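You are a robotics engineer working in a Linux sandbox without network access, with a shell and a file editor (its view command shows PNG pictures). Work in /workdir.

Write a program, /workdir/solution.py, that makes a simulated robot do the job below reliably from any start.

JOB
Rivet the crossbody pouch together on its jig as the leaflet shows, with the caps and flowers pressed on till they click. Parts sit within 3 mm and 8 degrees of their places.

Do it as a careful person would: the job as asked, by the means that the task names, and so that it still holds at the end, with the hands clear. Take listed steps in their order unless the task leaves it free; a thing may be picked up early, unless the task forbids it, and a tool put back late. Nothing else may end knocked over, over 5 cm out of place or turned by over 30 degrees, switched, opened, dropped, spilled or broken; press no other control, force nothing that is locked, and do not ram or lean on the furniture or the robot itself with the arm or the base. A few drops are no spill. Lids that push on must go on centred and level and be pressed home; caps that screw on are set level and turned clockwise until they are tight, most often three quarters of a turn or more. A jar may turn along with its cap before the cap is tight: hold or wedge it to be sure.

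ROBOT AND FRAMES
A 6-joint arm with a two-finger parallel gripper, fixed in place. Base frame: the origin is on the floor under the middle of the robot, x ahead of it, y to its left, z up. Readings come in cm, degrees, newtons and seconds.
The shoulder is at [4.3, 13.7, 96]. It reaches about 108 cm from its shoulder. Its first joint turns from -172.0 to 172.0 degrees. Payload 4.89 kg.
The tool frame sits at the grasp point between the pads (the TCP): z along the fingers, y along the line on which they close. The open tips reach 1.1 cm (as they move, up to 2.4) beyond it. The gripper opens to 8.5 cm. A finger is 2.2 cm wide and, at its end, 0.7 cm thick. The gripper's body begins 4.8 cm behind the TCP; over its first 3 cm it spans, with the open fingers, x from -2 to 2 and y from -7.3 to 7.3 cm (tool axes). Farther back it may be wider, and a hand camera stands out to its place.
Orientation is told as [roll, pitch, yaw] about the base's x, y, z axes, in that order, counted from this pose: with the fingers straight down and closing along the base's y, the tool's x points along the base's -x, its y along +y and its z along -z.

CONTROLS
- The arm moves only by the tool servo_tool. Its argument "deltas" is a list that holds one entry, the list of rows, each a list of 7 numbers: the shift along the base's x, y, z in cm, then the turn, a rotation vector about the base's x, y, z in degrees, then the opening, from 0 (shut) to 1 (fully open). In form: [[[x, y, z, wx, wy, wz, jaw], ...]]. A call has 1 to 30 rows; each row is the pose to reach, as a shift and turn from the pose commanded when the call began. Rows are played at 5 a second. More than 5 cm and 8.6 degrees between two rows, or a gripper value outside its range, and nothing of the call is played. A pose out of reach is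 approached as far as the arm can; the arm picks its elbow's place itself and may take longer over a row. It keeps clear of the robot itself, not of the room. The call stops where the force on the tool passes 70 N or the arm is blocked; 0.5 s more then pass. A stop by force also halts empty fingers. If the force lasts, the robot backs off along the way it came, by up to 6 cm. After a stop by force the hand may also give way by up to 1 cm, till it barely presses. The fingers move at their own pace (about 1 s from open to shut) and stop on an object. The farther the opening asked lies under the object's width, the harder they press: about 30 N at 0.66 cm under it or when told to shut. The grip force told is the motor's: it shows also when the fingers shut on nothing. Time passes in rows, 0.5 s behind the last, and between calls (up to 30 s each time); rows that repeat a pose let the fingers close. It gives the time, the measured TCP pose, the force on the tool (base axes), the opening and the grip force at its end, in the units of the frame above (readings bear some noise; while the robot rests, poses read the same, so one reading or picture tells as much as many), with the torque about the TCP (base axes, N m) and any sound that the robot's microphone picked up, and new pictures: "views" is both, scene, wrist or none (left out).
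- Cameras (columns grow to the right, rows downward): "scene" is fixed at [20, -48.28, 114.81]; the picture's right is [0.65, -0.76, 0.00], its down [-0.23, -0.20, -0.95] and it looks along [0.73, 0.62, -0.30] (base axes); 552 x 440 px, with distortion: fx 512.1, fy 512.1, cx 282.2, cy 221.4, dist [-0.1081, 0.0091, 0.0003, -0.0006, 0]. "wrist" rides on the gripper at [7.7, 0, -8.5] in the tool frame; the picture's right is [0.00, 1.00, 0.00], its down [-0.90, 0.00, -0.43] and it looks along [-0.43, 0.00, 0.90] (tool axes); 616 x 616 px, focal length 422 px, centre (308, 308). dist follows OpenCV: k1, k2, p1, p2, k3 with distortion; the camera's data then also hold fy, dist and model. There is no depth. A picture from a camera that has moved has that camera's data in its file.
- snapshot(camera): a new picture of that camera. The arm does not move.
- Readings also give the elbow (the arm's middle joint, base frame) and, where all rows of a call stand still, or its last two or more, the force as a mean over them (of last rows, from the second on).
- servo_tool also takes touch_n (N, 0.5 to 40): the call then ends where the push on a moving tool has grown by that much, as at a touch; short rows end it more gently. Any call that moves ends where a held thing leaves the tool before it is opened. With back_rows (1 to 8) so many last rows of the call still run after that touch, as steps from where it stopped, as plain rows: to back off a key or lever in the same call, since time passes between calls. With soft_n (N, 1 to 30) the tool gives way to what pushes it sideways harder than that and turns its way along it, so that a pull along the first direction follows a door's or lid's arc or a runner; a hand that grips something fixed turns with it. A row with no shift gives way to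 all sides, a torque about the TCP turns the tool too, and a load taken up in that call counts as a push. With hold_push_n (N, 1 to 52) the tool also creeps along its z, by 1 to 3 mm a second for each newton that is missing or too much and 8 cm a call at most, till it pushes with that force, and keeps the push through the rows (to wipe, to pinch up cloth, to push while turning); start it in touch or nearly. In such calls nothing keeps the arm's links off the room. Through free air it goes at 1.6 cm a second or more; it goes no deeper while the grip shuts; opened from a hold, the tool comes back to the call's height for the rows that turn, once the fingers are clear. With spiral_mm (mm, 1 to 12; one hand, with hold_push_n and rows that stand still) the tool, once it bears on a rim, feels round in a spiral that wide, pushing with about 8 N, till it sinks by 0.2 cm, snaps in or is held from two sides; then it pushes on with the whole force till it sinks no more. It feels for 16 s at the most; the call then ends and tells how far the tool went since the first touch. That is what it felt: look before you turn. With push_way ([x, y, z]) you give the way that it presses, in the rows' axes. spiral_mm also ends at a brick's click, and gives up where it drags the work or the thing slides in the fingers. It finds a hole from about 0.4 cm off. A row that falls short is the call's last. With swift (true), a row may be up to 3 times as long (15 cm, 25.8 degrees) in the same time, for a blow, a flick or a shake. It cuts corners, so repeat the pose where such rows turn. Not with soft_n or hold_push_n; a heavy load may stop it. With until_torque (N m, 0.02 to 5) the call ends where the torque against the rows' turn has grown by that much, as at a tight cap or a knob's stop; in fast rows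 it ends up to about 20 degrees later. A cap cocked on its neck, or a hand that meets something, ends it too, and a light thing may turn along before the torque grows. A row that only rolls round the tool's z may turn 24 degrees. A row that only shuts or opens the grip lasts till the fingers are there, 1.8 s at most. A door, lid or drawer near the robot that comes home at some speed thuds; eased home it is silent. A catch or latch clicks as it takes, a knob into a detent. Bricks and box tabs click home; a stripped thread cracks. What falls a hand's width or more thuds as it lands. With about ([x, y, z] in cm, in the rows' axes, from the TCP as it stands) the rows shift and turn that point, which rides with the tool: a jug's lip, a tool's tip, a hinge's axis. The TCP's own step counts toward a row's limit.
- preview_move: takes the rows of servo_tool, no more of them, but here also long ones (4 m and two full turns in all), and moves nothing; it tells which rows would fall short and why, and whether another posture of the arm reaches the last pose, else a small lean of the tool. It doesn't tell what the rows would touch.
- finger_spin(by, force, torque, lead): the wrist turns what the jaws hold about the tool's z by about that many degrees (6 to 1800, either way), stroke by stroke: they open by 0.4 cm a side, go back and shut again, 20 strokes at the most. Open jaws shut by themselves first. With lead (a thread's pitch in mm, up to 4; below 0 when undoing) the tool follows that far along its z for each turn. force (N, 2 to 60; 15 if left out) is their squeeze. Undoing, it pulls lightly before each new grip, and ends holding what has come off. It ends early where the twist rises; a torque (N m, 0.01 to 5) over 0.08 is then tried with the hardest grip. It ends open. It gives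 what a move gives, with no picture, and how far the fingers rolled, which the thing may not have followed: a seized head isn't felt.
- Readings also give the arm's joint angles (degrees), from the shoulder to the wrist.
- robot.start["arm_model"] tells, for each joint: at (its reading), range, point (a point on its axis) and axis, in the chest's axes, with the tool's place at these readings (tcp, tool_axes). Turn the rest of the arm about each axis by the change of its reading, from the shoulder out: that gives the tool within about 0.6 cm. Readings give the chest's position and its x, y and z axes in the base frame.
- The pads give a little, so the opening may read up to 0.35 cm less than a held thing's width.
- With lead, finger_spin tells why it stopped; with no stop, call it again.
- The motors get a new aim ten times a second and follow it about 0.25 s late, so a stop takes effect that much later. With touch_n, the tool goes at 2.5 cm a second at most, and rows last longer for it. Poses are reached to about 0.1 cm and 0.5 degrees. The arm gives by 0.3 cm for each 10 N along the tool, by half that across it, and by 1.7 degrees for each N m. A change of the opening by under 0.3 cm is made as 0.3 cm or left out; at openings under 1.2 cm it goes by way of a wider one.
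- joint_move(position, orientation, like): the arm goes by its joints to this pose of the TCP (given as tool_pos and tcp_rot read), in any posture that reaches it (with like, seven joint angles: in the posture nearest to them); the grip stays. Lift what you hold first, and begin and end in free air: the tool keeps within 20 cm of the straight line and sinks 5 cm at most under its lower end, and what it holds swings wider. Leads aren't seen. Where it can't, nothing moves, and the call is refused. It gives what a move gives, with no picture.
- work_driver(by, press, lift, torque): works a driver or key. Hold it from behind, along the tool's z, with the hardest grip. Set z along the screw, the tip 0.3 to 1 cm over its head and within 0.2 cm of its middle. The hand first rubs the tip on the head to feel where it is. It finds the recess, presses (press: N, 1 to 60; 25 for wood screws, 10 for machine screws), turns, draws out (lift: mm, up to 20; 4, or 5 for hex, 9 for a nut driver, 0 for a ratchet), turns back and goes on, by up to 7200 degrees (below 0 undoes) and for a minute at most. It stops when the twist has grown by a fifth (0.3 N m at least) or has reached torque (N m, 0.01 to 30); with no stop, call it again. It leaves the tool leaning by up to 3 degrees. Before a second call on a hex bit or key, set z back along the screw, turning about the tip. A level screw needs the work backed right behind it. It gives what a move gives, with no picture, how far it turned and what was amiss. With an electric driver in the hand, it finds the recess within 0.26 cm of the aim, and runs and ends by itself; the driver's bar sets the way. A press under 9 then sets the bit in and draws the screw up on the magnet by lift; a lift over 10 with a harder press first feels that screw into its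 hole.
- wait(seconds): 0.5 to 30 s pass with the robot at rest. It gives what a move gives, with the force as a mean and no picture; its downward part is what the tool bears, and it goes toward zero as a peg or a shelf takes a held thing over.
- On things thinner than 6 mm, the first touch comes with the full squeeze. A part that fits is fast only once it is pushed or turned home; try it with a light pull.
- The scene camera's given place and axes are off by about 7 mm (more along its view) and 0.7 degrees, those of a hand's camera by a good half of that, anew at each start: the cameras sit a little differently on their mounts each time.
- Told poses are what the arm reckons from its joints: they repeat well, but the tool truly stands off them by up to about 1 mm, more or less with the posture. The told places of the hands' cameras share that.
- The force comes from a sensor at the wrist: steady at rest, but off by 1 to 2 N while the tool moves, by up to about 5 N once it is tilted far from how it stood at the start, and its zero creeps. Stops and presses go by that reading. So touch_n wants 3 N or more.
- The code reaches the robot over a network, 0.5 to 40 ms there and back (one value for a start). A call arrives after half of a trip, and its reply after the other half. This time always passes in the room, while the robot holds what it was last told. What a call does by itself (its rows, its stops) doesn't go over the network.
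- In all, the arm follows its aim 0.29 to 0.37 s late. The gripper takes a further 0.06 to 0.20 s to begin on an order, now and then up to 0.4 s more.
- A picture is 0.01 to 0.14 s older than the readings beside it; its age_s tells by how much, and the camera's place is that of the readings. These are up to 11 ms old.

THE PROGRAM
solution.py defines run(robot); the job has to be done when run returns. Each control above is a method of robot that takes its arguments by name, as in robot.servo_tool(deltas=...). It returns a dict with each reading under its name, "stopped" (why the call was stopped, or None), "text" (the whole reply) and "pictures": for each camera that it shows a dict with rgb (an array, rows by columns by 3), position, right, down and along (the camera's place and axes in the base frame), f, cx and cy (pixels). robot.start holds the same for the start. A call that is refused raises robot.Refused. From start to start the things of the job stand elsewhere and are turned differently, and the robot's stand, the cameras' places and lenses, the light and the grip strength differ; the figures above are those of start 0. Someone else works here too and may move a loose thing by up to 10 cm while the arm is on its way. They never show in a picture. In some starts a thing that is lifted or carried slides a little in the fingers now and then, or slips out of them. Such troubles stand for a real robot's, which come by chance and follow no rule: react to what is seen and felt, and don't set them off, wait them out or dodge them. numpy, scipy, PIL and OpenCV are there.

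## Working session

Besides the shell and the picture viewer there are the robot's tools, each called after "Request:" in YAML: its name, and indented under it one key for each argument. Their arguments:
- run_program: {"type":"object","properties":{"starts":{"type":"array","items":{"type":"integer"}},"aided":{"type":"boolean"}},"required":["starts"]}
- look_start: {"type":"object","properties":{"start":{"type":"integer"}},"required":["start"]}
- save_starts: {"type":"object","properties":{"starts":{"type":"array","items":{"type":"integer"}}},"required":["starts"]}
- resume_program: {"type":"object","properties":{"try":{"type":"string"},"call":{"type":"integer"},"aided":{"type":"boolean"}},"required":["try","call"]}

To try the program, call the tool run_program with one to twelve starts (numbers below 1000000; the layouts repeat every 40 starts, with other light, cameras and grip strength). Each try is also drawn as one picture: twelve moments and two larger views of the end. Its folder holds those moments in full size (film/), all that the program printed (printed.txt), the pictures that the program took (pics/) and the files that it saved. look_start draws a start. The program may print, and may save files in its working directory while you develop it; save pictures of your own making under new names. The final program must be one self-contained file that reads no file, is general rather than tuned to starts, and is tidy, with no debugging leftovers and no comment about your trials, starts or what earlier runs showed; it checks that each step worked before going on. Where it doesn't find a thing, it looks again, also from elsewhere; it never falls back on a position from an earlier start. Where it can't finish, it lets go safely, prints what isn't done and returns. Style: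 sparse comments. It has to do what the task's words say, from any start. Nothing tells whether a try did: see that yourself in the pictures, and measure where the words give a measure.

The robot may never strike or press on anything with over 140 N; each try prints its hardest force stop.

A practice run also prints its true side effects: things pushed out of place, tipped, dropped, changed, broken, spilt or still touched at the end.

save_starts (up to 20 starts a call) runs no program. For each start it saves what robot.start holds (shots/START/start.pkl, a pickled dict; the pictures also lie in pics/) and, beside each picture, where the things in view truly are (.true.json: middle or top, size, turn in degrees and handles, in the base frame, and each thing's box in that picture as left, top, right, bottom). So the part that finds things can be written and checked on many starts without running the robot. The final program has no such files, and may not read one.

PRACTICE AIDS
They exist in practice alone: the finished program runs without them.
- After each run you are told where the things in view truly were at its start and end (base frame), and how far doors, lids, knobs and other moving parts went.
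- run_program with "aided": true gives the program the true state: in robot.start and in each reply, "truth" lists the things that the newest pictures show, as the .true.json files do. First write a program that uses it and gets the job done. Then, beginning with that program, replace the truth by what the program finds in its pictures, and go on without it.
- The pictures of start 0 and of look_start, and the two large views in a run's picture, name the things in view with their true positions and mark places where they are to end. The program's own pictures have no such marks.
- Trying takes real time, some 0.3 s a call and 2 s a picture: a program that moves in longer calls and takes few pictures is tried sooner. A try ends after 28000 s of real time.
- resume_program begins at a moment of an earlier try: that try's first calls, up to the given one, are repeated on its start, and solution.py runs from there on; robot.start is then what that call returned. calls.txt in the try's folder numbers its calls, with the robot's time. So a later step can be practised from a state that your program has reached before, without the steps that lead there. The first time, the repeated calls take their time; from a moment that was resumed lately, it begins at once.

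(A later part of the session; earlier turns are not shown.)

```bash
cd /workdir && cat src/g_job.py
```

```text
PROBES = np.vstack([np.zeros(3), circle(0.11, 0, n=6)[[3, 0, 2, 5, 4, 1]],
                    circle(0.21, 0, n=10)[[5, 0, 6, 1, 4, 9, 7, 2, 3, 8]]])
AROUND = (0, 30, -30, 60, -60, 90, -90, 120, -120, 150, -150, 180)


class Grip:
    """How the pads take a part: their lowest corner stands low over its foot and back from the
    point. They open to gape and shut on width, or on as little as least. They may end short
    of the depth that a sure hold needs."""

    def __init__(self, point, low, back, width, gape, headings=AROUND, least=None, short=0.0):
        self.point, self.low, self.back = np.array([*point, 0.0]), low, back
        self.width, self.gape, self.headings = width, gape, headings
        self.least, self.short = least or width - 0.3, short

    def tool(self, pose, yaw, lean):
        R, side = leaning(yaw, lean), np.sign(lean)
        corner = self.point + UP * self.low - turn([0, 0, yaw]) @ [side * self.back, 0, 0]
        return pose * Pose(corner - R @ [side * PAD_HALF, 0, tip_reach(self.width)], R)

    def holds(self, part, lean):
        """Whether the leaning pads still reach well down the part's sides."""
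        return self.low + self.back * np.tan(np.radians(abs(lean))) < part.height - 0.45

    def clearance(self, relief, tool):
        return relief.clearance(tool, *{self.gape, self.width, max(self.width, 1.3)})


GRIPS = {POST: Grip((0, 0), 0.45, 0.5, 0.48, 2.0), CAP: Grip((0, 0), 0.22, 0.45, 1.18, 2.3),
         TAB: Grip((2.85, 0), 0.28, 0.45, 1.05, 1.45, (90, -90)),
         **{part: Grip((0, 0), 0.12, 0.95, 2.15, 3.8, (0, 60, -60, 120, -120, 180)) for part in STUDS},
         **{part: Grip(part.centre[:2], 0.33, 0.45, 1.58, 3.0) for part in PANELS}}
BY_RING = Grip((3.3, 0), 0.15, 0.45, 2.85, 3.7, (0, 180))
BY_TIP = Grip((0, 0), 0.9, 0.5, 0.48, 1.6)
BY_STEM = Grip((-0.8, 0), 0.11, 0.45, 0.48, 1.6)
RIGHTING = Grip((0, 0), 0.11, 0.0, 1.18, 2.3)
TURNING_OVER = Grip((0, 0), 0.11, -0.3, 2.15, 3.8)
BY_RIM = Grip((0, 0), 0.25, 1.1, 0.85, 1.6)
FELT_FREE, FELT_TOUCH, FELT_SQUEEZE = 3.45, 2.5, 1.6
WAIST = 0.58
DROOP = 3.0


def hang_of(part, grip):
    """How far a held part may reach below the fingertips. A panel can droop from its knob."""
    return grip.low + DROOP * (part in PANELS)


def grips_round(found, frame):
    """Grips that enclose a small part however it lies, with their headings and leans."""
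    points = frame.inverse()(found.pose(found.part.solid))
    yaws = sorted(range(-180, 180, 15), key=lambda yaw: abs(wrap(yaw, 90)))
    for lean, yaw in itertools.product((LEAN, 1, -LEAN, 8, -8, 30, -30, 40, -40), yaws):
        along, across, _ = turn([0, 0, yaw]).T
        if found.part in STUDS and 0.25 < abs(frame.R @ across @ found.pose.R[:, 2]) < 0.85:
            continue  # pinched aslant, a flower tips up
        ends = points[[np.argmin(points @ across), np.argmax(points @ across)]]
        width, span = round(float((ends[1] - ends[0]) @ across), 1), abs((ends[1] - ends[0]) @ along) / 2
        for back, play in itertools.product((0.35, 0.7, 1.1, 1.5, 1.85), (1.0, 0.4)):
            short = max(0.0, 0.31 + (back + span) * np.tan(np.radians(abs(lean))) - ends[:, 2].min())
            short += 0.3 * (found.part is POST and width > 1.6)  # pinched end to end, a post springs out
            if width < 3.4 and span + 0.2 < back < 2 * PAD_HALF - span - 0.2 and short < 0.65:
                yield Grip(ends.mean(axis=0)[:2], 0.11, back, width, width + play, least=0.3, short=short), yaw, lean


class Job(Lookout):
    def __init__(self, robot):
        super().__init__(robot)
        self.lead = np.array([-0.06, 0.0, 0.0])
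        self.load = None
        self.unsure = False
        self.barred = []
        self.tried = collections.Counter()

    def can_pick(self, grip, pick, relief, slack):
        return (all(self.arm.reaches(pick.raised(up), slack) for up in (0, 3)) and grip.clearance(relief, pick) > 0.02
                and (pick * self.mount).t[2] > self.jig.t[2] + 1
                and not any(np.linalg.norm(pick.t - p.t) < 0.4 and pick.angle_to(p) < 9 for p in self.barred))

    def plan(self, found, seat):
        """The tool pose that takes a part so that it can go straight to its seat, leaning no more
        than the reach needs, and the part's pose as it is taken."""
        part, grip, arm = found.part, GRIPS[found.part], self.arm
        if found.pose.slant > (12 if part in PANELS else 3.5) or self.tried[part] > 1:
            return None
        poses = [found.pose]
        if part in (POST, CAP, *STUDS):
            nearest = seat.yaw + (wrap(found.pose.yaw - seat.yaw, 60) if part in STUDS else 0)
            poses = [Pose(found.pose.t, yaw=nearest + yaw) for yaw in grip.headings]
        yaws = (0, 12, 24, -12, -24, 45, -45) if part in PANELS else (0,)
        leans = [lean for lean in np.arange(LEAN, 48, 2.0) if grip.holds(part, lean)]
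        relief = self.relief(self.things)
        for slack, lean, yaw in itertools.product((0.9, 0.4, 0.1), leans, yaws):
            place = grip.tool(seat, self.jig.yaw - seat.yaw + yaw, lean)
            for pose in poses if arm.reaches(place.raised(3), slack) and arm.reaches(place, slack) else ():
                pick = pose * seat.inverse() * place
                if self.can_pick(grip, pick, relief, slack):
                    print("plan", part.name, slack, lean, yaw, round(pose.yaw), round(grip.clearance(relief, pick), 2))  #DEV
                    return pick, pose
        return None

    def pinch(self, part, grip, pick, pose):
        """Comes down from above, shuts the fingers and lifts. The part's pose in the tool's frame is kept."""
        arm = self.arm
        self.load = part, grip, pick.inverse() * pose
        arm.move(pick.raised(1.0), pick, step=0.5, touch_n=6)
        if arm.tool.t[2] > pick.t[2] + 0.15:
            self.barred.append(pick)
            raise Trouble("something is in the fingers' way")
        arm.grip(FELT_SQUEEZE * (part in STUDS and grip.width > 2))
        held = arm.tool.inverse() * pose
        held.t[1] -= held(grip.point)[1]
        self.load = part, grip, held
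        print("grip", part.name, arm.opening, arm.reply["grasp_force"], arm.tool.t - pick.t, arm.force, arm.reply["joint angles"][3])  #DEV
        if not grip.least < arm.opening < grip.width + 0.3:
            arm.grip(grip.gape)
            raise Trouble(f"the fingers missed the {part.name}")
        arm.held_width = arm.opening
        arm.move(arm.aim.raised(1.6), step=0.6)
        if part in PANELS and pose.slant > 1.5:
            lifted = arm.aim.raised(min(0.25 * pose.slant, 4))
            arm.move(lifted, lifted.turned(turn([0, 0, pose.yaw]) @ pose.R.T, (lifted * held)(grip.point)), step=1.0)

    def take(self, found, seat):
        """Picks up a part so that it can be seated. Where that can't be done, moves it to a better place."""
        part, grip = found.part, GRIPS[found.part]
        plan = self.plan(found, seat)
        if not plan or part is BACK and self.over_jig(found):
            self.rescue(found)
            return False
        self.load = part, grip, plan[0].inverse() * plan[1]
        self.travel(plan[0].raised(3.0), opening=grip.gape, look=True)
        close = refit(self.view().without(self.things), found, 0.5)
        log_fit("close", close, found.pose)  #DEV
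        if not seen_well(close):
            partly_hidden = found.examined and close.share > 0.25 and apart(close.place, found.place) < 0.25
            if not partly_hidden:
                self.barred.append(plan[0])
                raise Trouble(f"the {part.name} is not where it was")
            close = found
        plan = self.plan(close, seat)
        if not plan:
            self.rescue(close)
            return False
        if plan[0].angle_to(self.arm.aim) > 8 or apart(plan[0].t, self.arm.aim.t) > 0.5:
            self.arm.move(plan[0].raised(3.0))
        self.tried[part] += 1
        self.pinch(part, grip, *plan)
        self.tried.clear()
        return True

    def rescues(self, found):
        """Ways to take a part that lies awkwardly: grip, its frame, tool heading and lean, and the
        turn that stands it up."""
        part, pose = found.part, found.pose
        if pose.slant > 50 and part not in PANELS:
            foot = pose(UP * (0.18 if part is POST else 0.38) if part in (POST, CAP) else part.middle)
            floor = pose(POST_HEAD if part is POST else part.solid)[:, 2].min()
            if self.over_jig(found):
                floor = max(floor, self.jig.t[2])  # the fingers cannot follow it into a socket
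            frame = Pose([*foot[:2], floor], yaw=heading(-pose.R[:, 2]))
            for yaw in ((0,) if pose.slant < 150 else AROUND) if part in (POST, CAP) else ():
                if abs(wrap(frame.yaw + yaw - self.jig.yaw)) < 100:
                    yield RIGHTING, frame * Pose(yaw=yaw), 180, -52, min(pose.slant, 97)
            for yaw, lean in ((180, 1), (0, -1)) if part is POST and 90 < pose.slant < 120 else ():
                yield BY_STEM, frame, yaw, lean, 0
            for yaw in (0, 60, -60) if part in STUDS and pose.slant > 150 else ():
                facing = self.jig.yaw + wrap(pose.yaw - self.jig.yaw, 60) + yaw
                yield TURNING_OVER, Pose(frame.t, yaw=facing), 180, -60, 108
        else:
            frame = Pose(found.place - part.middle, yaw=pose.yaw) if part in (POST, CAP) else pose
            grips = {TAB: [GRIPS[TAB], BY_RING], POST: [GRIPS[POST], BY_TIP], CAP: []}.get(part, [GRIPS[part]])
            for lean, grip in itertools.product((LEAN, 8, 28, 38, 46, -30, -42), grips):
                for yaw in sorted(grip.headings, key=lambda h: abs(wrap(h + frame.yaw - self.jig.yaw))):
                    if lean <= LEAN or abs(wrap(yaw + frame.yaw - self.jig.yaw)) < 60:
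                        yield grip, frame, yaw, lean, 0
        if part not in PANELS:
            yield from ((grip, frame, yaw, lean, 0) for grip, yaw, lean in grips_round(found, frame))

    def shift(self, found, bold=False):
        """Moves a part to a free place, with a sure grip or, if bold, a shallow one. Returns whether it could."""
        part, relief, fallen = found.part, self.relief(self.things), found.pose.slant > 50
        limit = 0.7 if bold else 0.25 if part is POST and fallen else 0.48
        ways = [(self.tried[part, grip.width, yaw, lean] + 4 * (up + grip.short), up, grip, frame, yaw, lean, flip)
                for grip, frame, yaw, lean, flip in self.rescues(found) for up in (0.0, 0.15, 0.3)
                if up + grip.short < limit]
        for _, up, grip, frame, yaw, lean, flip in sorted(ways, key=lambda way: way[0]):
            pick = grip.tool(frame, yaw, lean).raised(up)
            if self.can_pick(grip, pick, relief, 0.1):
                put = self.parking(part, grip, pick.inverse() * frame, flip, fallen)
                if put:
                    print("RESCUE", part.name, (grip.width, grip.back, round(grip.short, 2)), up, yaw, lean, flip, "to", self.jig.inverse()(put.t))  #DEV
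                    self.load = part, grip, pick.inverse() * frame
                    self.tried[part, grip.width, yaw, lean] += 1
                    self.travel(pick.raised(3.0), opening=grip.gape)
                    self.pinch(part, grip, pick, frame)
                    self.tried.clear()
                    self.park(put)
                    return True
        return False

    def rescue(self, found):
        """Brings a part that cannot go straight to its seat into a better position, or leaves it for later."""
        part, refusals = found.part, self.refusals(found)
        if self.tried.total() < 4 and self.shift(found, bold=refusals > 2):
            return
        if refusals > 4:
            raise Unfinished(f"a {part.name} lies where the fingers cannot take it")
        print("NOGRIP", part.name, self.jig.inverse()(found.place), found.pose.slant)  #DEV
        self.tried.clear()
        urgent = self.over_jig(found) or all(map(self.refusals, self.known(part)))
        if found.examined and urgent and not self.make_room(found):
            if self.clear_round(found):
                return
            if part not in PANELS:
                self.drag(found)
        self.awkward.append((part, found.place))
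        self.look_again(part, found.place)

    def clear_round(self, found):
        """Moves away a small part that stands too near. Returns whether it did."""
        others = sorted(self.loose, key=lambda other: apart(other.place, found.place))
        for other in others:
            if other.part not in PANELS and apart(other.place, found.place) < other.part.radius + 3:
                self.loose = [f for f in others if f is not other] + [found]
                if self.shift(other):
                    return True
        self.loose = others
        return False

    def make_room(self, found):
        """Draws a tray nearer if a part on it is out of reach, or aside if a part is hemmed in between it
        and the jig. Returns whether it did."""
        side = 1 if self.jig.inverse()(found.place)[1] > 0 else -1
        if side not in self.trays:
            return False
        rim = self.trays[side] * Pose((0, -side * (MAT_SIZE[1] / 2 + 0.4), 0))
        outside = -side * rim.inverse()(found.place)[1]
        handle = found.pose(found.part.centre)
        if outside < 0 and self.arm.slack(Pose(handle + UP, leaning(heading(handle - self.arm.base), 40))) < 1:
            way = -rim.R[:, 0] * 3.5
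        elif 0 < outside < 5 and found.part not in PANELS:
            way = rim.R[:, 1] * side * np.clip(15.3 - abs(self.jig.inverse()(rim.t)[1]), 0, 3)
        else:
            return False
        relief = self.relief(self.things + [(found.part, found.pose)])
        tools = [BY_RIM.tool(rim * Pose((x, 0, 0)), 0, 1) for x in (0, -1.5, 1.5, -3, 3, -4.5, 4.5, -6, -7.5)]
        tool = next((t for t in tools if self.arm.reaches(t.raised(3)) and relief.clearance(t, BY_RIM.gape) > 0), None)
        if not tool or np.linalg.norm(way) < 0.5 or apart(self.trays[side].t + way, self.tray_homes[side]) > 4.2:
            return False
        print("SWEEP", way, self.jig.inverse()(tool.t))  #DEV
        self.travel(tool.raised(1.5), opening=BY_RIM.gape)
        if self.arm.move(tool, step=0.4, touch_n=5):
            self.arm.grip(0.0)
            self.arm.move(tool.shifted(way), step=0.3, touch_n=15)
            print("  swept", self.jig.inverse()(self.arm.tool.t), self.arm.force, self.arm.opening)  #DEV
            self.arm.grip(BY_RIM.gape)
        self.arm.move(self.arm.aim.raised(2.5), step=0.8)
        self.loose = [f for f in self.loose if side * self.jig.inverse()(f.place)[1] < 10]
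        self.survey(side)
        return True

    def drag(self, found):
        """Draws a hemmed-in part toward open ground under a light push of the shut fingertips."""
        relief, solid = self.relief(self.things), found.pose(found.part.solid)
        floor, top = solid[:, 2].min(), solid[solid[:, 2] > solid[:, 2].max() - 0.03].mean(axis=0)
< truncated lines 267-295 >
... - heading(held.inverse().R[:, 1])
        yaws = (0,) if part in PANELS else (-90, 90, 0, 180) if part is TAB else (
            (-60, 60, -90, 90) if fallen and not flip else [facing + yaw for yaw in AROUND])
        for yaw in yaws if self.trays else ():
            options = []
            for tray in self.trays.values():
                rest = tray * Pose(yaw=yaw) * Pose(-part.middle * [1, 1, 0])
                shifts = box(np.arange(-7, 6, 0.4), np.arange(-11, 11.1, 0.8), (0,))
                bumps = np.mean(np.abs(relief(rest(footprint) + (shifts @ tray.R.T)[:, None]) - self.mat_level), axis=1)
                costs = 2000 * bumps + 2 * shifts[:, 0] + np.linalg.norm(rest.t + shifts @ tray.R.T - here, axis=1)
                options.append((costs.min(), rest.shifted(tray.R @ shifts[np.argmin(costs)])))
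            rest = min(options, key=lambda option: option[0])[1]
            put = rest.turned(turn(rest.R[:, 1] * flip), rest(UP * WAIST)) * held.inverse()
            put = put.raised(part.radius - WAIST if flip else 0)
            put = put.raised(max(0.0, 0.08 - grip.clearance(relief, put)))
            if self.arm.reaches(put, 0.1) and self.arm.reaches(put.raised(3), 0.1):
                return put
        return None

    def park(self, put):
        part, grip, held = self.load
        self.travel(put.raised(0.8), hang=hang_of(part, grip) + (1.4 if part in STUDS else 0.4), step=2.5)
        self.arm.move(put.raised(0.03), step=0.25, touch_n=4)
        self.let_go()
        self.look_again(part, (put * held)(part.middle))

    def let_go(self):
        part, grip, _ = self.load
        self.arm.grip(max(FELT_FREE * (part in STUDS), min(grip.width + 0.7, grip.gape)))
        self.arm.move(self.arm.aim.raised(2.5), step=0.8, look=True)

    def in_hand(self, view):
        """Fits the held part, which may have turned between the pads. Returns the fit and the part's pose."""
        part, _, held = self.load
        expected, axes = view.tool * held, turn([0, 0, heading(view.tool.R[:, 1]) - 90])
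        spread = (0.15, 0.1, 0.08, 1, 3, 2) if part in PANELS else (0.15, 0.04, 0.03, 0.5, 1, 4 if part in STUDS else 1)
        droops = range(0, 25, 6) if part in PANELS else (0,)
        yaws = range(-28, 29, 4) if part in PANELS or part in STUDS else (0,)
        options = []
        for droop, yaw in sorted(itertools.product(droops, yaws), key=lambda pair: pair[0] + 2 * abs(pair[1])):
            twist = Pose(part.centre, turn([0, -droop, 0]) @ turn([0, 0, yaw])) * Pose(-part.centre)
            if part in STUDS:
                found = fit(view, part.squashed(view.opening / 2.95, yaw), expected, spread, 0.35, axes)
                options.append((found, found.pose * twist))
            else:
                found = fit(view, part, expected * twist, spread, 0.35, axes)
                options.append((found, found.pose))
            if found.share > 0.9:
                break
        return max(options, key=lambda option: option[0].share + option[0].snug)

    def carry(self, step, height):
        """Carries the held part to a height over its seat and sees how it is held. Returns the view without it."""
        part, grip, held = self.load
        way = [(step.seat * held.inverse()).raised(height)]
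        u, v, z = self.jig.inverse()(self.arm.aim.t)
        if part not in PANELS and abs(v) > 12:
            way.insert(0, Pose(self.jig([np.clip(u, -1, 9), 9 * np.sign(v), z]), way[0].R))
        self.travel(*way, hang=hang_of(part, grip), step=2.5, look=True)
        view = self.view()
        found, pose = self.in_hand(view)
        log_fit("hand", found, view.tool * held); print("  twist", wrap(pose.yaw - (view.tool * held).yaw), found.snug)  #DEV
        if max(found.shares[:2]) < 0.5:
            raise Trouble(f"the {part.name} is not held as it should be")
        self.load = part, grip, view.tool.inverse() * pose
        goal = step.seat * self.load[2].inverse()
        shift = np.linalg.norm(pose(grip.point) - (view.tool * held)(grip.point))
        slid = shift > (0.25 if part in STUDS else 0.15) or pose.slant > 4
        clear = self.relief(self.seated).clearance(goal.raised(step.rest), grip.width) > -0.05
        if slid and part not in PANELS or goal.angle_to(way[-1]) > 5 and not (clear and self.arm.reaches(goal, 0.1)):
            raise Trouble(f"the {part.name} has slid in the fingers")
        return view.without([(found.part, found.pose)])

    def true_seat(self, view, step):
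        if step.mark:
            spread = (0.15, 0.15, 0.01, 0.02, 0.02, 1 if step.mark is POCKET_FACE else 0.02)
            found = fit(view, step.mark, step.mark_at, spread, 0.25)
            log_fit("mark", found, step.mark_at)  #DEV
            seat = found.pose * step.mark_at.inverse() * step.seat
            if found.share > 0.6 and found.counts[0] > 10 and apart(seat.t, step.seat.t) < 0.3:
                return seat
        return step.seat

    def lower(self, step, held, seat):
        """Lowers the held part onto its seat, feeling about while something is in its way."""
        arm, part = self.arm, step.part
        rest = step.rest + 0.22 * (part in STUDS)  # a squeezed flower's hole is too narrow to go right down
        blocked_at = 0.0
        for offset in PROBES:
            entry = max(step.entry, blocked_at)
            goal = (seat * held.inverse()).shifted(offset + self.lead * (part is POST or part in STUDS))
            start, depth = goal.raised(entry + 0.2), max(entry - 0.45, rest)
            arm.move(start, step=0.4)
            arm.settle(start, held(part.holes), 0.07 if part in PANELS else 0.045)
            miss = arm.tool.t - goal.t  #DEV
            arm.move(arm.aim.raised(depth - entry - 0.25), step=0.15)
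            print("  probe", offset, miss, arm.tool.t - goal.t, turn_of(arm.tool.R @ goal.R.T), arm.force)  #DEV
            height = arm.tool.t[2] - goal.t[2]
            if height < max(depth + 0.12, blocked_at - 0.17):
                if depth > rest:
                    arm.move(arm.aim.raised(rest - depth + 0.05), step=0.2, touch_n=7)
                    print("  laid", arm.tool.t - goal.t, turn_of(arm.tool.R @ goal.R.T), arm.force)  #DEV
                if part is POST and not self.unsure:
                    self.lead = self.lead + 0.3 * offset
                return
            blocked_at = max(blocked_at, height)
        arm.move(start, step=0.4)
        raise Trouble(f"the {step.name} will not go in")

    def push(self, limit):
        """Pushes down, harder by degrees, until a click is heard or the force passes limit."""
        arm = self.arm
        start, clicks = arm.aim, arm.clicks
        way = turn([0, 0, arm.bearing(start)]) @ [-0.08, 0, -1]  # the arm gives outward under the load
        for depth in (1.1, 1.5, 1.9, 2.4):
            if arm.clicks > clicks or arm.force[2] > limit:
                break
            arm.move(start.shifted(way * depth), step=0.2)
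            print("  push", depth, arm.tool.t - start.t, arm.force)  #DEV
        arm.move(start, step=0.4)
        return arm.clicks > clicks

    def tips_on(self, point):
        """The tool pose that sets the shut fingertips on a point, as upright as the reach allows."""
        for lean in range(0, 40, 6):
            R = leaning(self.jig.yaw, lean)
            tool = Pose(point - R @ [PAD_HALF * (lean > 0), 0, tip_reach(0)], R)
            if self.arm.reaches(tool.raised(1.0)):
                break
        return tool

    def press(self, part, pose):
        """Presses a part home with the shut fingertips."""
        arm, goal = self.arm, self.tips_on(pose([0, 0, part.height]))
        self.travel(goal.raised(1.0), opening=0.0)
        arm.settle(goal.raised(1.0), np.zeros((1, 3)), 0.08)
        arm.move(goal, step=0.3)
        print("  tips", arm.tool.t - goal.t, arm.force)  #DEV
        clicked = self.push(27)
        arm.move(arm.aim.raised(2.0), step=0.8)
        return clicked

    def sitting(self, view, part, seat):
        """The pose of a part that is seen to sit on its seat, or None. A flower may be turned on its stud."""
        spread = (0.2, 0.2, *{POST: (0.02, 8, 8, 0.1), CAP: (0.05, 3, 3, 0.1)}.get(part, (0.1, 2, 2, 4)))
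        yaws, play, twist = ((0, 20, -20), 0.4, 45) if part in STUDS else ((0,), 0.25, 5.5)
        found = max((fit(view, part, seat * Pose(yaw=yaw), spread, 0.3) for yaw in yaws), key=lambda f: f.snug)
        log_fit("after", found, seat)  #DEV
        off = found.pose.t - seat.t
        square = found.pose.slant < (1.3 if part in PANELS else 6.5) and abs(wrap(found.pose.yaw - seat.yaw)) < twist
        sits = seen_well(found) and square and np.hypot(*off[:2]) < play and abs(off[2]) < 0.18
        if not sits: print("BAD", f"v{_n[0]}", part.name, off, found.pose.slant, wrap(found.pose.yaw - seat.yaw), found.shares[:2])  #DEV
        return found.pose if sits else None

    def confirm(self, part, seat, view):
        """The pose of a seated part, from this view or else from a closer one."""
        return (self.sitting(view, part, seat)
                or self.sitting(self.look_at(seat(part.middle), 18 if part in PANELS else 11, slope=40), part, seat))

    def straighten(self, part, pose, seat):
        """Turns a flower on its stud. Lifted off again, it might take the pouch along."""
        for _ in range(3):
            askew = pose and wrap(pose.yaw - seat.yaw, 60)
            if not askew or abs(askew) < 4:
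                break
            print("NOTE straighten", askew)  #DEV
            tool = GRIPS[part].tool(Pose(pose.t, yaw=seat.yaw + askew), 0, LEAN)
            self.travel(tool.raised(1.5), opening=FELT_FREE)
            self.arm.move(tool, step=0.4, touch_n=5)
            self.arm.grip(FELT_TOUCH)
            print("  light grip", self.arm.opening, self.arm.reply["grasp_force"], self.arm.force)  #DEV
            self.arm.move(self.arm.aim.turned(turn([0, 0, -askew]), pose.t))
            self.let_go()
            pose = self.confirm(part, seat, self.view())
        return pose

    def audit(self):
        """Makes sure that the posts and tabs that nothing holds yet are still in place."""
        done = [step.part for step in self.steps if step.done]
        unheld = {POST: BACK not in done, TAB: done.count(CAP) < 2}
        open_steps = [step for step in self.steps if step.done and unheld.get(step.part)]
        self.unsure = False
        if open_steps:
            view = self.look_at(np.mean([s.seat.t for s in open_steps], axis=0), 15, slope=36)
            for step in open_steps:
                if not self.confirm(step.part, step.seat, view):
                    step.done = False
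                    self.look_again(step.part, step.seat.t)

    def inspect(self):
        """Draws the hand clear and looks over the finished pouch."""
        view = self.look_at(self.jig([8, 0, 0]), 17)
        for step in self.steps:
            if step.part in (TAB, CAP, *STUDS):
                step.done = bool(self.confirm(step.part, step.seat, view))
        if not all(step.done for step in self.steps):
            raise Unfinished("the last look does not show everything in its place")

    def attempt(self, step):
        part = step.part
        found = self.find(part, step.seat.t)
        under = found.place + 0.7 * (found.pose(part.solid) - found.place)
        relief = self.relief([(f.part, f.pose) for f in self.loose if f is not found and f.part in PANELS])
        if not found.examined and np.abs(relief(under) - self.mat_level).max() > 0.05:
            self.examine(family_of(part), found.place)
            return
        self.loose.remove(found)
        if not self.take(found, step.seat):
            return
        if part in PANELS:
            self.carry(step, CARRY + DROOP - step.seat.t[2] + self.jig.t[2])
        seat = self.true_seat(self.carry(step, step.entry + 0.7), step)
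        self.lower(step, self.load[2], seat)
        snaps = part is CAP or part in STUDS
        step.done = part is CAP and self.push(17)
        self.let_go()
        pose = step.done or self.confirm(part, seat.raised(step.rest * snaps), self.view())
        if part in STUDS:
            pose = self.straighten(part, pose, seat.raised(step.rest))
        step.done = bool(step.done or pose and (not snaps or self.press(part, pose)))
        if not step.done:
            self.unsure = True
            self.look_again(part, seat(part.middle))

    def recover(self):
        """Sets down what the fingers hold, or looks for what they have lost."""
        self.unsure = True
        if self.load:
            part, grip, held = self.load
            put = self.arm.held_width and self.parking(part, grip, held)
            if put:
                self.park(put)
            else:
                spot = (self.arm.tool * held)(part.middle)
                self.release()
                self.look_again(part, spot)

    def release(self):
        """Sets a held part down where it is, and lifts the hand clear."""
        if self.arm.held_width:
            self.arm.held_width = None
            self.arm.move(self.arm.aim.raised(-6.0), step=0.4, touch_n=4)
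            self.arm.grip(self.load[1].gape)
        self.arm.move(self.arm.aim.raised(3.0), step=1.0)

    def work(self):
        self.locate_jig()
        attempts, trouble = collections.Counter(), False
        while not all(step.done for step in self.steps):
            step = next(step for step in self.steps if not step.done)
            attempts[step] += 1
            if attempts[step] > 40:
                raise Unfinished(f"the {step.name} would not go into its place")
            if not trouble: log_state(self)  #DEV
            try:
                if trouble:
                    self.recover()
                trouble, self.load = False, None
                if self.unsure and not any(f.part in PANELS and self.over_jig(f) for f in self.loose):
                    self.audit()
                else:
                    self.attempt(step)
                    self.unsure |= step.done and step.name in ("post 6", "right tab")
            except Trouble as reason:
                print("TROUBLE", step.name, reason, f"v{_n[0]}", self.jig.inverse()(self.arm.tool.t), self.arm.opening)  #DEV
                print(f"{step.name.capitalize()}: {reason}. Trying again.")
                trouble = True
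        self.inspect()


def run(robot):
    job = Job(robot) if 'RESUME' not in globals() else resume_job(robot)
    try:
        job.work()
    except Exception as reason:
        import traceback; print("NO", traceback.format_exc()[-700:]) if not isinstance(reason, Unfinished) else 0  #DEV
        left = [step.name for step in job.steps if not step.done] if job.steps else ["the whole job"]
        print(f"Not done: {', '.join(left) or 'the last look'} ({reason}).")
        with contextlib.suppress(robot.Refused):
            job.release()
    else:
        print("Done: the pouch is riveted together.")
```

```bash
cd /workdir && cat src/f_look.py src/e_arm.py
```

```text
LEAN = 18.0
CARRY = 2.3


class Step:
    """A part and its seat on the jig. Over the seat, it meets its mate at the height entry and comes
    to rest at the height rest. The mark is a part that shows where the seat truly is."""

    def __init__(self, name, part, seat, entry, rest=0.0, mark=None, mark_at=None):
        self.name, self.part, self.seat, self.entry, self.rest = name, part, seat, entry, rest
        self.mark, self.mark_at = mark, mark_at
        self.done = False


def leaflet(jig):
    posts = [jig * Pose(socket - UP * SOCKET_DEPTH) for socket in SOCKETS]
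    tip = POST.height - SOCKET_DEPTH
    for n, post in enumerate(posts, 1):
        yield Step(f"post {n}", POST, post, SOCKET_DEPTH, 0.0, RING, post.raised(SOCKET_DEPTH))
    for layer, part in enumerate(PANELS):
        yield Step(part.name, part, jig.raised(layer * SHEET), tip - layer * SHEET)
    for name, socket, post, yaw in zip(("left tab", "right tab"), SOCKETS, posts, (90, -90)):
        yield Step(name, TAB, jig * Pose(socket + UP * 2 * SHEET, yaw=yaw), tip - 2 * SHEET, 0.05, POST_TIP, post)
    for n, (socket, post) in enumerate(zip(SOCKETS, posts), 1):
        yield Step(f"cap {n}", CAP, jig * Pose(socket + UP * CAP_SEAT), tip - CAP_SEAT, 0.15, POST_TIP, post)
    pocket = jig.raised(2 * SHEET + FACING)
    for part, stud in STUDS.items():
        yield Step(part.name, part, pocket * Pose(stud), STUD_HEIGHT, 0.1, POCKET_FACE, pocket)


class Lookout:
    """Finds the jig, the trays and the loose parts with the wrist camera."""

    def __init__(self, robot):
        self.arm = Arm(robot)
        picture = robot.start["pictures"]["wrist"]
        self.told_mount = self.mount = self.arm.tool.inverse() * Pose(picture["position"], self.axes(picture))
        self.balance = np.ones(3)
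        self.jig = None
        self.trays, self.tray_homes = {}, {}
        self.loose = []
        self.awkward = []
        self.steps = []

    @property
    def seated(self):
        return [(step.part, step.seat) for step in self.steps if step.done]

    @property
    def mat_level(self):
        return self.jig.t[2] - MAT_UNDER_JIG

    @staticmethod
    def axes(picture):
        return Rotation.from_matrix(np.c_[picture["right"], picture["down"], picture["along"]]).as_matrix()

    def view(self):
        arm = self.arm
        picture = arm.reply["pictures"].get("wrist") or arm.robot.snapshot(camera="wrist")["pictures"]["wrist"]
        tool = Pose(arm.tool.t, self.axes(picture) @ self.told_mount.R.T)
        view = View(picture, tool, self.mount, arm.opening, self.balance)
        log_view(self, view)  #DEV
        return view

    def travel(self, *way, hang=0.3, step=4.0, **options):
        """Rises clear of the work, passes over the given poses and comes down at the last."""
        def clear(pose):
            tip = pose([[x, 0, tip_reach(1.3)] for x in (-PAD_HALF, PAD_HALF)])[:, 2].min()
            return pose.raised(max(0.0, self.jig.t[2] + CARRY + hang - tip))

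        if not self.arm.move(*map(clear, (self.arm.aim, *way)), way[-1], step=step, **options):
            raise Trouble("the arm was stopped on its way")

    def look_at(self, point, height, yaw=0.0, lean=15.0, slope=30.0):
        """A view of a point from height above it, along a line that slopes this far from plumb."""
        R = leaning(yaw, lean)
        camera = point + turn([0, 0, yaw]) @ [-height * np.tan(np.radians(slope)), 0, height]
        self.travel(self.arm.drawn_in(Pose(camera - R @ self.mount.t, R), 0.8), opening=FULL_OPENING, look=True)
        return self.view()

    def locate_jig(self):
        arm = self.arm
        level = max(arm.tool.t[2], arm.base[2] + 8)
        for ahead, left in ((62, 15), (62, -10), (62, 40), (48, 15), (48, -20), (48, 45), (62, 5), (62, 28)):
            arm.move(Pose([arm.base[0] + ahead, left, level], leaning(0, 12)), opening=FULL_OPENING, look=True)
            self.jig = find_jig(self.view())
            if self.jig and self.calibrate():
                self.steps = list(leaflet(self.jig))
                return
        raise Unfinished("the jig was not found")

    def calibrate(self):
        """Solves for the camera's mount and the jig's pose from the socket rings, seen from several sides."""
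        sights = []
        for u, height, yaw, lean, slope in ((6.5, 17, 0, 12, 30), (5, 16, 65, 14, 33), (5, 16, -65, 14, 33),
                                            (6.5, 13, 0, 32, 48), (5, 14, 0, 0, 20)):
            view = self.look_at(self.jig([u, 0, 0]), height, yaw, lean, slope)
            if not sights:
                plate = view.project(self.jig(box(np.arange(2, 12), np.arange(-2.5, 3), (0,))))
                grey = np.array([np.median(view.sample(c, plate)) for c in cv2.split(view.rgb)])
                self.balance = grey.mean() / grey
                view = self.view()
            for pixel in find_rings(view, self.jig.t[2]):
                gaps = [apart(self.jig(s), view.on_plane(pixel, self.jig.t[2])) for s in SOCKETS]
                if min(gaps) < 1.9:
                    sights.append((view, SOCKETS[np.argmin(gaps)], pixel))
        if len(sights) < 14:
            return False

        def solved(x):
            return self.told_mount * Pose(x[:3], turn(x[3:6])), Pose(x[6:9], yaw=x[9])

        def misses(x):
            mount, jig = solved(x)
            for view, _, _ in sights:
                view.camera = view.tool * mount
            gaps = [(view.on_plane(pixel, jig.t[2]) - jig(socket))[:2] for view, socket, pixel in sights]
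            return np.r_[np.concatenate(gaps), 0.02 * x[:6]]

        result = least_squares(misses, np.r_[np.zeros(6), self.jig.t, self.jig.yaw], loss="soft_l1", f_scale=0.03)
        print("calib", len(sights), result.x, result.fun.std(), self.balance)  #DEV
        if np.median(np.abs(result.fun)) > 0.05:
            return False
        self.mount, self.jig = solved(result.x)
        return True

    def wanted(self, part):
        return any(step.part is part and not step.done for step in self.steps)

    def relief(self, things):
        solids = [tray(solid) for tray in self.trays.values() for solid in TRAY_SOLIDS]
        return Relief(self.jig, solids + [pose(piece) for part, pose in things for piece in part.pieces])

    @property
    def things(self):
        return self.seated + [(f.part, f.pose) for f in self.loose]

    @property
    def panels(self):
        return [(part, pose) for part, pose in self.things if part in PANELS]

    def lying_at(self, family, spot, within):
        within = 3 if family is PANELS else within
        return [f for f in self.loose if f.part in family and apart(f.place, spot) < within]

    def note(self, view):
        """Updates what lies loose from a view. Returns the odd spots in it."""
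        relief = self.relief([(part, pose) for part, pose in self.seated if part in PANELS])

        def ground(spot):
            u, v, _ = self.jig.inverse()(spot)
            return float(np.sort(relief(spot + circle(0.7, 0, n=8)))[2]) if -16 < u < 21.5 and abs(v) < 58 else None

        def still_there(f):
            if f.examined or view.sample(view.free, view.project(f.pose(f.part.solid))).min() < 0.99:
                return True
            again = refit(view, f, 0.3)
            return seen_well(again) and apart(again.place, f.place) < 0.3

        self.loose = list(filter(still_there, self.loose))
        found, odd = find_parts(view.without(self.things), ground, self.mat_level)
        odd = [(family, spot) for family, spot in odd if not self.lying_at(family, spot, 0.8)]
        self.loose += [f for f in found if self.wanted(f.part)
                       and not any(g.part is f.part and apart(f.place, g.place) < 1 for g in self.loose)]
        print("note", f"v{_n[0]}", [(f.part.name[:1] + f.part.name.split()[1][:2], *np.round(self.jig.inverse()(f.place)[:2], 1).tolist()) for f in found], "odd", [(fam[0].name, *np.round(self.jig.inverse()(s)[:2], 1).tolist()) for fam, s in odd])  #DEV
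        return odd

    def survey(self, side):
        """Looks over the tray on one side of the jig and measures where it stands."""
        middle = self.trays[side].t if side in self.trays else self.jig([1, 29 * side, -1])
        for _ in range(3):
            view = self.look_at(middle, 22, slope=38)
            greens = view.blobs(view["green"] > 0.04, self.mat_level, 20, 1000)
            mats = [view.on_plane(pixels, self.mat_level) for pixels in greens]
            mats = [spots for spots in mats if self.jig.inverse()(spots.mean(axis=0))[1] * side > 10]
            if not mats:
                break
            centre, size, angle = cv2.minAreaRect(np.float32(np.vstack(mats)[:, :2]))
            middle = np.array([*centre, self.mat_level])
            if np.abs(np.sort(size) - MAT_SIZE).max() < 0.6:
                self.trays[side] = Pose(middle, yaw=wrap(angle + 90 * (size[0] > size[1]), 180)) * Pose((-0.08, 0, 0))
                self.tray_homes.setdefault(side, middle)
                break
            print("NOTRAY", size)  #DEV
            if side in self.trays and apart(middle, self.trays[side].t) < 1.5:
                break
        return self.note(view)

    def examine(self, family, spot):
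        """Looks at a spot from three sides, to tell what lies there and how."""
        self.loose = [f for f in self.loose if f not in self.lying_at(family, spot, 1)]
        height = 20 if family is PANELS else 12
        views = [self.look_at(spot, height, yaw, LEAN, 40).without(self.things) for yaw in (0, 55, -55)]
        strays = find_strays(views, family, list(filter(self.wanted, family)), spot, self.relief(self.panels))
        for found in strays:
            found.examined = True
            self.loose = [f for f in self.loose if f not in self.lying_at([found.part], found.place, 1)] + [found]
        print("EXAMINED", f"v{_n[0]}", family[0].name, self.jig.inverse()(spot), [(found.part.name, self.jig.inverse()(found.pose.t), round(found.pose.slant), round(found.pose.yaw), round(float(found.worth), 2)) for found in strays])  #DEV

    def look_again(self, part, spot):
        """After a mishap with a part, finds out what has changed round a spot."""
        before, side = list(self.loose), self.jig.inverse()(spot)[1]
        if abs(side) > 6 or part in PANELS:
            self.survey(1 if side > 0 else -1)
        odd = self.note(self.look_at(np.r_[spot[:2], self.jig.t[2]], 24 if part in PANELS else 18, slope=36))
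        moved = [(family_of(f.part), f.place) for f in self.loose if f not in before]
        tried = []
        for family, place in sorted(moved + odd, key=lambda pair: apart(pair[1], spot)):
            seen = any(f.examined and f.part in family and apart(f.place, place) < max(f.part.radius, 1)
                       for f in self.loose)
            seen |= any(other is family and apart(place, there) < 1.5 for other, there in tried)
            if apart(place, spot) < 13 and not seen and len(tried) < 4 and (family is not PANELS or part in PANELS):
                tried.append((family, place))
                self.examine(family, place)

    def search(self, part):
        """Looks farther and farther afield until a loose part of this kind is known."""
        home = 1 if part in (BACK, TALL) else -1
        dismissed = []
        for place in (home, (7, 0), (-4, 13), (9, 18), (-4, 36), (9, 38),
                      -home, (-4, -4), (9, -16), (-4, -18), (3, 48)):
            if self.known(part):
                break
            if place in (home, -home):
                odd = self.survey(place)
            else:
                odd = self.note(self.look_at(self.jig([place[0], place[1] * home, -1]), 20, slope=36))
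            for family, spot in odd:
                if part in family and not self.known(part) and all(apart(spot, s) > 1.5 for s in dismissed):
                    dismissed.append(spot)
                    self.examine(family, spot)
        return self.known(part)

    def known(self, part):
        return [f for f in self.loose if f.part is part]

    def over_jig(self, found):
        u, v, _ = self.jig.inverse()(found.place)
        return abs(v) < 11.5 if found.part in PANELS else abs(v) < 8.5 and u > -2.8

    def find(self, part, near):
        """The loose part of a kind to take next: one that is in the way on the jig, else the handiest."""
        if not self.search(part):
            self.loose = []
            if not self.search(part):
                raise Unfinished(f"no {part.name} could be found")
        return min(self.known(part),
                   key=lambda f: (not self.over_jig(f), self.refusals(f), not f.examined, apart(f.place, near)))

    def refusals(self, found):
        return sum(part is found.part and apart(place, found.place) < 0.6 for part, place in self.awkward)


class Unfinished(Exception):
    """The job cannot go on."""


class Trouble(Exception):
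    """Something went amiss that another attempt may put right."""


class Arm:
    """Moves the tool through poses and keeps the newest readings."""

    def __init__(self, robot):
        self.robot, self.clicks, self.held_width = robot, 0, None
        self.read(robot.start)
        self.aim, self.jaw = self.tool, min(self.opening, FULL_OPENING)
        model = robot.start["arm_model"]
        points = np.array(model["point"]) + robot.start["chest position"]
        across, tool_z = np.array(model["axis"][1]), self.tool.R[:, 2]

        def gap(a, b):
            return np.linalg.norm(np.cross(a - b, across))

        self.base = points[0]
        self.stretch = gap(points[3], points[1]) + gap(points[4], points[3])
        self.hand = np.dot(self.tool.t - points[5], tool_z)
        wrist = self.tool.t - self.hand * tool_z
        self.side, self.crank = np.dot(wrist - self.base, across), gap(wrist, points[4])

    def read(self, reply):
        self.reply = reply
        rotation = Rotation.from_euler("xyz", reply["tcp_rot"], degrees=True)
        self.tool = Pose(reply["tool_pos"], rotation.as_matrix() @ TOOL_DOWN)
        self.opening = reply["gripper_width"]
        self.force = np.array(reply.get("mean force", reply["contact_force"]), float)
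        self.clicks += any(line.startswith("heard") and ("snap" in line or "click" in line)
                           for line in reply["text"].splitlines())

    def bearing(self, pose):
        """Direction of the arm's plane with the tool at a pose."""
        wrist = pose.t - self.hand * pose.R[:, 2] - self.base
        return heading(wrist) - np.degrees(np.arcsin(np.clip(self.side / np.hypot(*wrist[:2]), -1, 1)))

    def slack(self, pose):
        """How much farther the arm could stretch with the tool at a pose."""
        across = turn([0, 0, self.bearing(pose)])[:, 1]
        crank = np.cross(pose.R[:, 2], across)
        end = pose.t - self.hand * pose.R[:, 2] - self.crank * crank / np.linalg.norm(crank) - self.side * across
        return self.stretch - np.linalg.norm(end - self.base)

    def wrist_turn(self, pose):
        return wrap(heading(pose.R[:, 1]) - 90 - self.bearing(pose))

    def reaches(self, pose, slack=0.4):
        return self.slack(pose) > slack and abs(self.wrist_turn(pose)) < 171

    def drawn_in(self, pose, slack):
        while self.slack(pose) < slack:
            pose = pose.shifted(turn([0, 0, self.bearing(pose)]) @ [-0.1, 0, 0])
        return pose

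    def between(self, a, b, step):
        """Poses from a to b, turning the way round that the wrist allows."""
        swing = self.wrist_turn(b) + self.bearing(b) - self.wrist_turn(a) - self.bearing(a)
        rest = turn_of(turn([0, 0, -swing]) @ b.R @ a.R.T)
        count = int(np.ceil(max(np.linalg.norm(b.t - a.t) / step, (abs(swing) + np.linalg.norm(rest)) / 7.5, 1e-3)))
        return [self.drawn_in(Pose(a.t + (b.t - a.t) * s, turn([0, 0, swing * s]) @ turn(rest * s) @ a.R), 0.05)
                for s in np.arange(1, count + 1) / count]

    def play(self, poses, opening=None, look=False, **options):
        """Plays poses as rows. Returns whether the last one was reached without a stop."""
        self.jaw = self.jaw if opening is None else opening
        for first in range(0, len(poses), 28):
            rows = np.round([[*(p.t - self.aim.t), *turn_of(p.R @ self.aim.R.T), self.jaw / FULL_OPENING]
                             for p in poses[first:first + 28]], 2)
            views = "wrist" if look and first + 28 >= len(poses) else "none"
            self.read(self.robot.servo_tool(deltas=[rows.tolist()], views=views, **options))
            log_call(self, None)  #DEV
            stopped = self.reply["stopped"] or "out of reach" in self.reply["text"]
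            aim = Pose(self.aim.t + rows[-1, :3], turn(rows[-1, 3:6]) @ self.aim.R)
            self.aim = self.tool if stopped or "hold_push_n" in options else aim
            if self.held_width and self.opening < self.held_width - 0.3:
                self.held_width = None
                raise Trouble("the part left the fingers")
            if stopped:
                return False
        return True

    def move(self, *way, step=4.0, **options):
        poses = []
        for pose in way:
            poses += self.between(poses[-1] if poses else self.aim, pose, step)
        reached = self.play(poses + poses[-1:], **options)
        if reached and np.linalg.norm(self.tool.t - self.aim.t) < 0.15:
            drift = turn(0.25 * turn_of(self.tool.R @ self.aim.R.T))
            self.aim = Pose(self.aim.t + 0.25 * (self.tool.t - self.aim.t), drift @ self.aim.R)
        return reached

    def settle(self, pose, points, within):
        """Comes to a pose afresh until these points, which ride with the tool, read as in place."""
        for attempt in range(7):
            miss = self.tool(points) - pose(points)
            if np.hypot(miss[:, 0], miss[:, 1]).max() < within * (1 + attempt / 8) and np.abs(miss[:, 2]).max() < 0.2:
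                return
            aside = pose.shifted(turn([0, 0, 100 * attempt]) @ [0.2, 0.15, 0.1])
            if np.ptp(miss, axis=0).max() > within / 2:
                aside = aside.turned(turn([0, 0, 1.5 * (-1) ** attempt]), aside.t)
            self.move(aside, aside, pose, step=1.0)

    def grip(self, opening):
        self.held_width = None
        self.play([self.aim] * 3, opening)
```

View /workdir/runs/064_start3259/film.png

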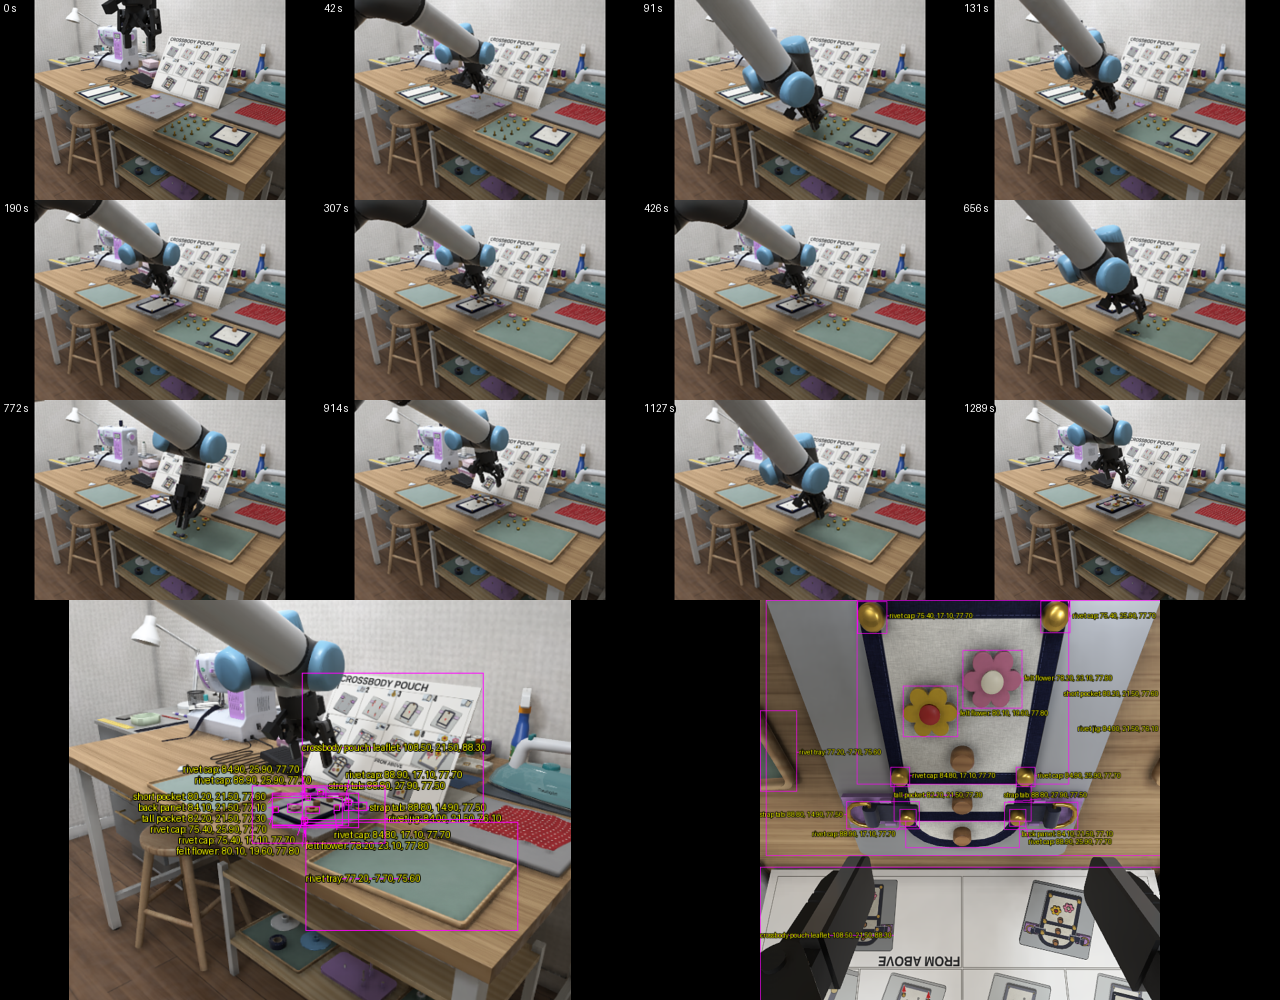

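```bash
cd /workdir && ls runs/064_start3259/pics | grep png | tr '\n' ' ' | fold -w 200 | head -30; cat mont.py; sed -n '1,5p' runs/064_start3259/calls.txt; wc -l runs/064_start3259/calls.txt
```

```text
000_scene.png 000_wrist.png 001_wrist.png 002_wrist.png 003_wrist.png 005_wrist.png 006_wrist.png 008_wrist.png 009_wrist.png 011_wrist.png 016_wrist.png 021_wrist.png 023_wrist.png 028_wrist.png 033_
wrist.png 035_wrist.png 040_wrist.png 048_wrist.png 049_wrist.png 055_wrist.png 060_wrist.png 061_wrist.png 067_wrist.png 072_wrist.png 073_wrist.png 078_wrist.png 083_wrist.png 084_wrist.png 086_wris
t.png 087_wrist.png 092_wrist.png 093_wrist.png 099_wrist.png 101_wrist.png 105_wrist.png 107_wrist.png 112_wrist.png 114_wrist.png 118_wrist.png 120_wrist.png 125_wrist.png 126_wrist.png 133_wrist.pn
g 139_wrist.png 140_wrist.png 145_wrist.png 154_wrist.png 155_wrist.png 156_wrist.png 161_wrist.png 216_wrist.png 217_wrist.png 218_wrist.png 219_wrist.png 220_wrist.png 221_wrist.png 222_wrist.png 22
4_wrist.png 228_wrist.png 265_wrist.png 273_wrist.png 274_wrist.png 275_wrist.png 276_wrist.png 277_wrist.png 279_wrist.png 280_wrist.png 281_wrist.png 282_wrist.png 283_wrist.png 293_wrist.png 294_wr
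ist.png 295_wrist.png 296_wrist.png 298_wrist.png 299_wrist.png 301_wrist.png 308_wrist.png 314_wrist.png 315_wrist.png 316_wrist.png 317_wrist.png 318_wrist.png 320_wrist.png 321_wrist.png 322_wrist.
png 323_wrist.png 324_wrist.png 325_wrist.png 326_wrist.png 327_wrist.png 337_wrist.png 338_wrist.png 339_wrist.png 340_wrist.png 342_wrist.png 343_wrist.png 344_wrist.png 349_wrist.png 357_wrist.png 
358_wrist.png 359_wrist.png 360_wrist.png 361_wrist.png 362_wrist.png 363_wrist.png 364_wrist.png 374_wrist.png 375_wrist.png 376_wrist.png 377_wrist.png 378_wrist.png 379_wrist.png 380_wrist.png 386_
wrist.png 391_wrist.png 392_wrist.png 393_wrist.png 394_wrist.png 395_wrist.png 396_wrist.png 397_wrist.png 398_wrist.png 407_wrist.png 408_wrist.png 409_wrist.png 410_wrist.png 411_wrist.png 412_wris
t.png 413_wrist.png 419_wrist.png 425_wrist.png 426_wrist.png 427_wrist.png 428_wrist.png 429_wrist.png 430_wrist.png 431_wrist.png 432_wrist.png 442_wrist.png 443_wrist.png 444_wrist.png 445_wrist.pn
g 446_wrist.png 447_wrist.png 456_wrist.png 457_wrist.png 458_wrist.png 459_wrist.png 460_wrist.png 461_wrist.png 462_wrist.png 467_wrist.png 473_wrist.png 474_wrist.png 478_wrist.png 491_wrist.png 49
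2_wrist.png 494_wrist.png 495_wrist.png 496_wrist.png 497_wrist.png 500_wrist.png 501_wrist.png 502_wrist.png 503_wrist.png 505_wrist.png 506_wrist.png 507_wrist.png 508_wrist.png 510_wrist.png 511_wr
ist.png 512_wrist.png 513_wrist.png 515_wrist.png 516_wrist.png 517_wrist.png 518_wrist.png 523_wrist.png 529_wrist.png 530_wrist.png 534_wrist.png 540_wrist.png 541_wrist.png 545_wrist.png 551_wrist.
png 552_wrist.png 557_wrist.png 564_wrist.png 565_wrist.png 569_wrist.png 575_wrist.png 576_wrist.png 580_wrist.png 584_wrist.png 591_wrist.png 595_wrist.png 599_wrist.png 605_wrist.png import sys
from PIL import Image, ImageDraw
# usage: mont.py dir cols size name[:x0,y0,x1,y1] ...
d,cols,S=sys.argv[1],int(sys.argv[2]),int(sys.argv[3]); names=sys.argv[4:]
M=Image.new('RGB',(cols*S,-(-len(names)//cols)*S))
for i,n in enumerate(names):
    n,_,b=n.partition(':'); im=Image.open(f'{d}/{n}.png').convert('RGB')
    if im.size==(616,616): im=im.rotate(180)
    if b: im=im.crop(tuple(map(int,b.split(','))))
    k=S/max(im.size); im=im.resize((int(im.size[0]*k),int(im.size[1]*k)),Image.LANCZOS); ImageDraw.Draw(im).text((3,3),n,fill=(255,255,0))
    M.paste(im,((i%cols)*S,(i//cols)*S))
M.save('/tmp/a.png')
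1 1.9 s servo_tool
2 4.7 s servo_tool
3 7.8 s servo_tool
4 12.8 s servo_tool
5 16.5 s servo_tool
545 runs/064_start3259/calls.txt
```

```bash
cd /workdir && python mont.py runs/064_start3259/pics 5 380 139_wrist 140_wrist 145_wrist 154_wrist 155_wrist 156_wrist 161_wrist 216_wrist 217_wrist 218_wrist 219_wrist 220_wrist 221_wrist 222_wrist 224_wrist 228_wrist 265_wrist 273_wrist 274_wrist 275_wrist
```

```text
(no output)
```

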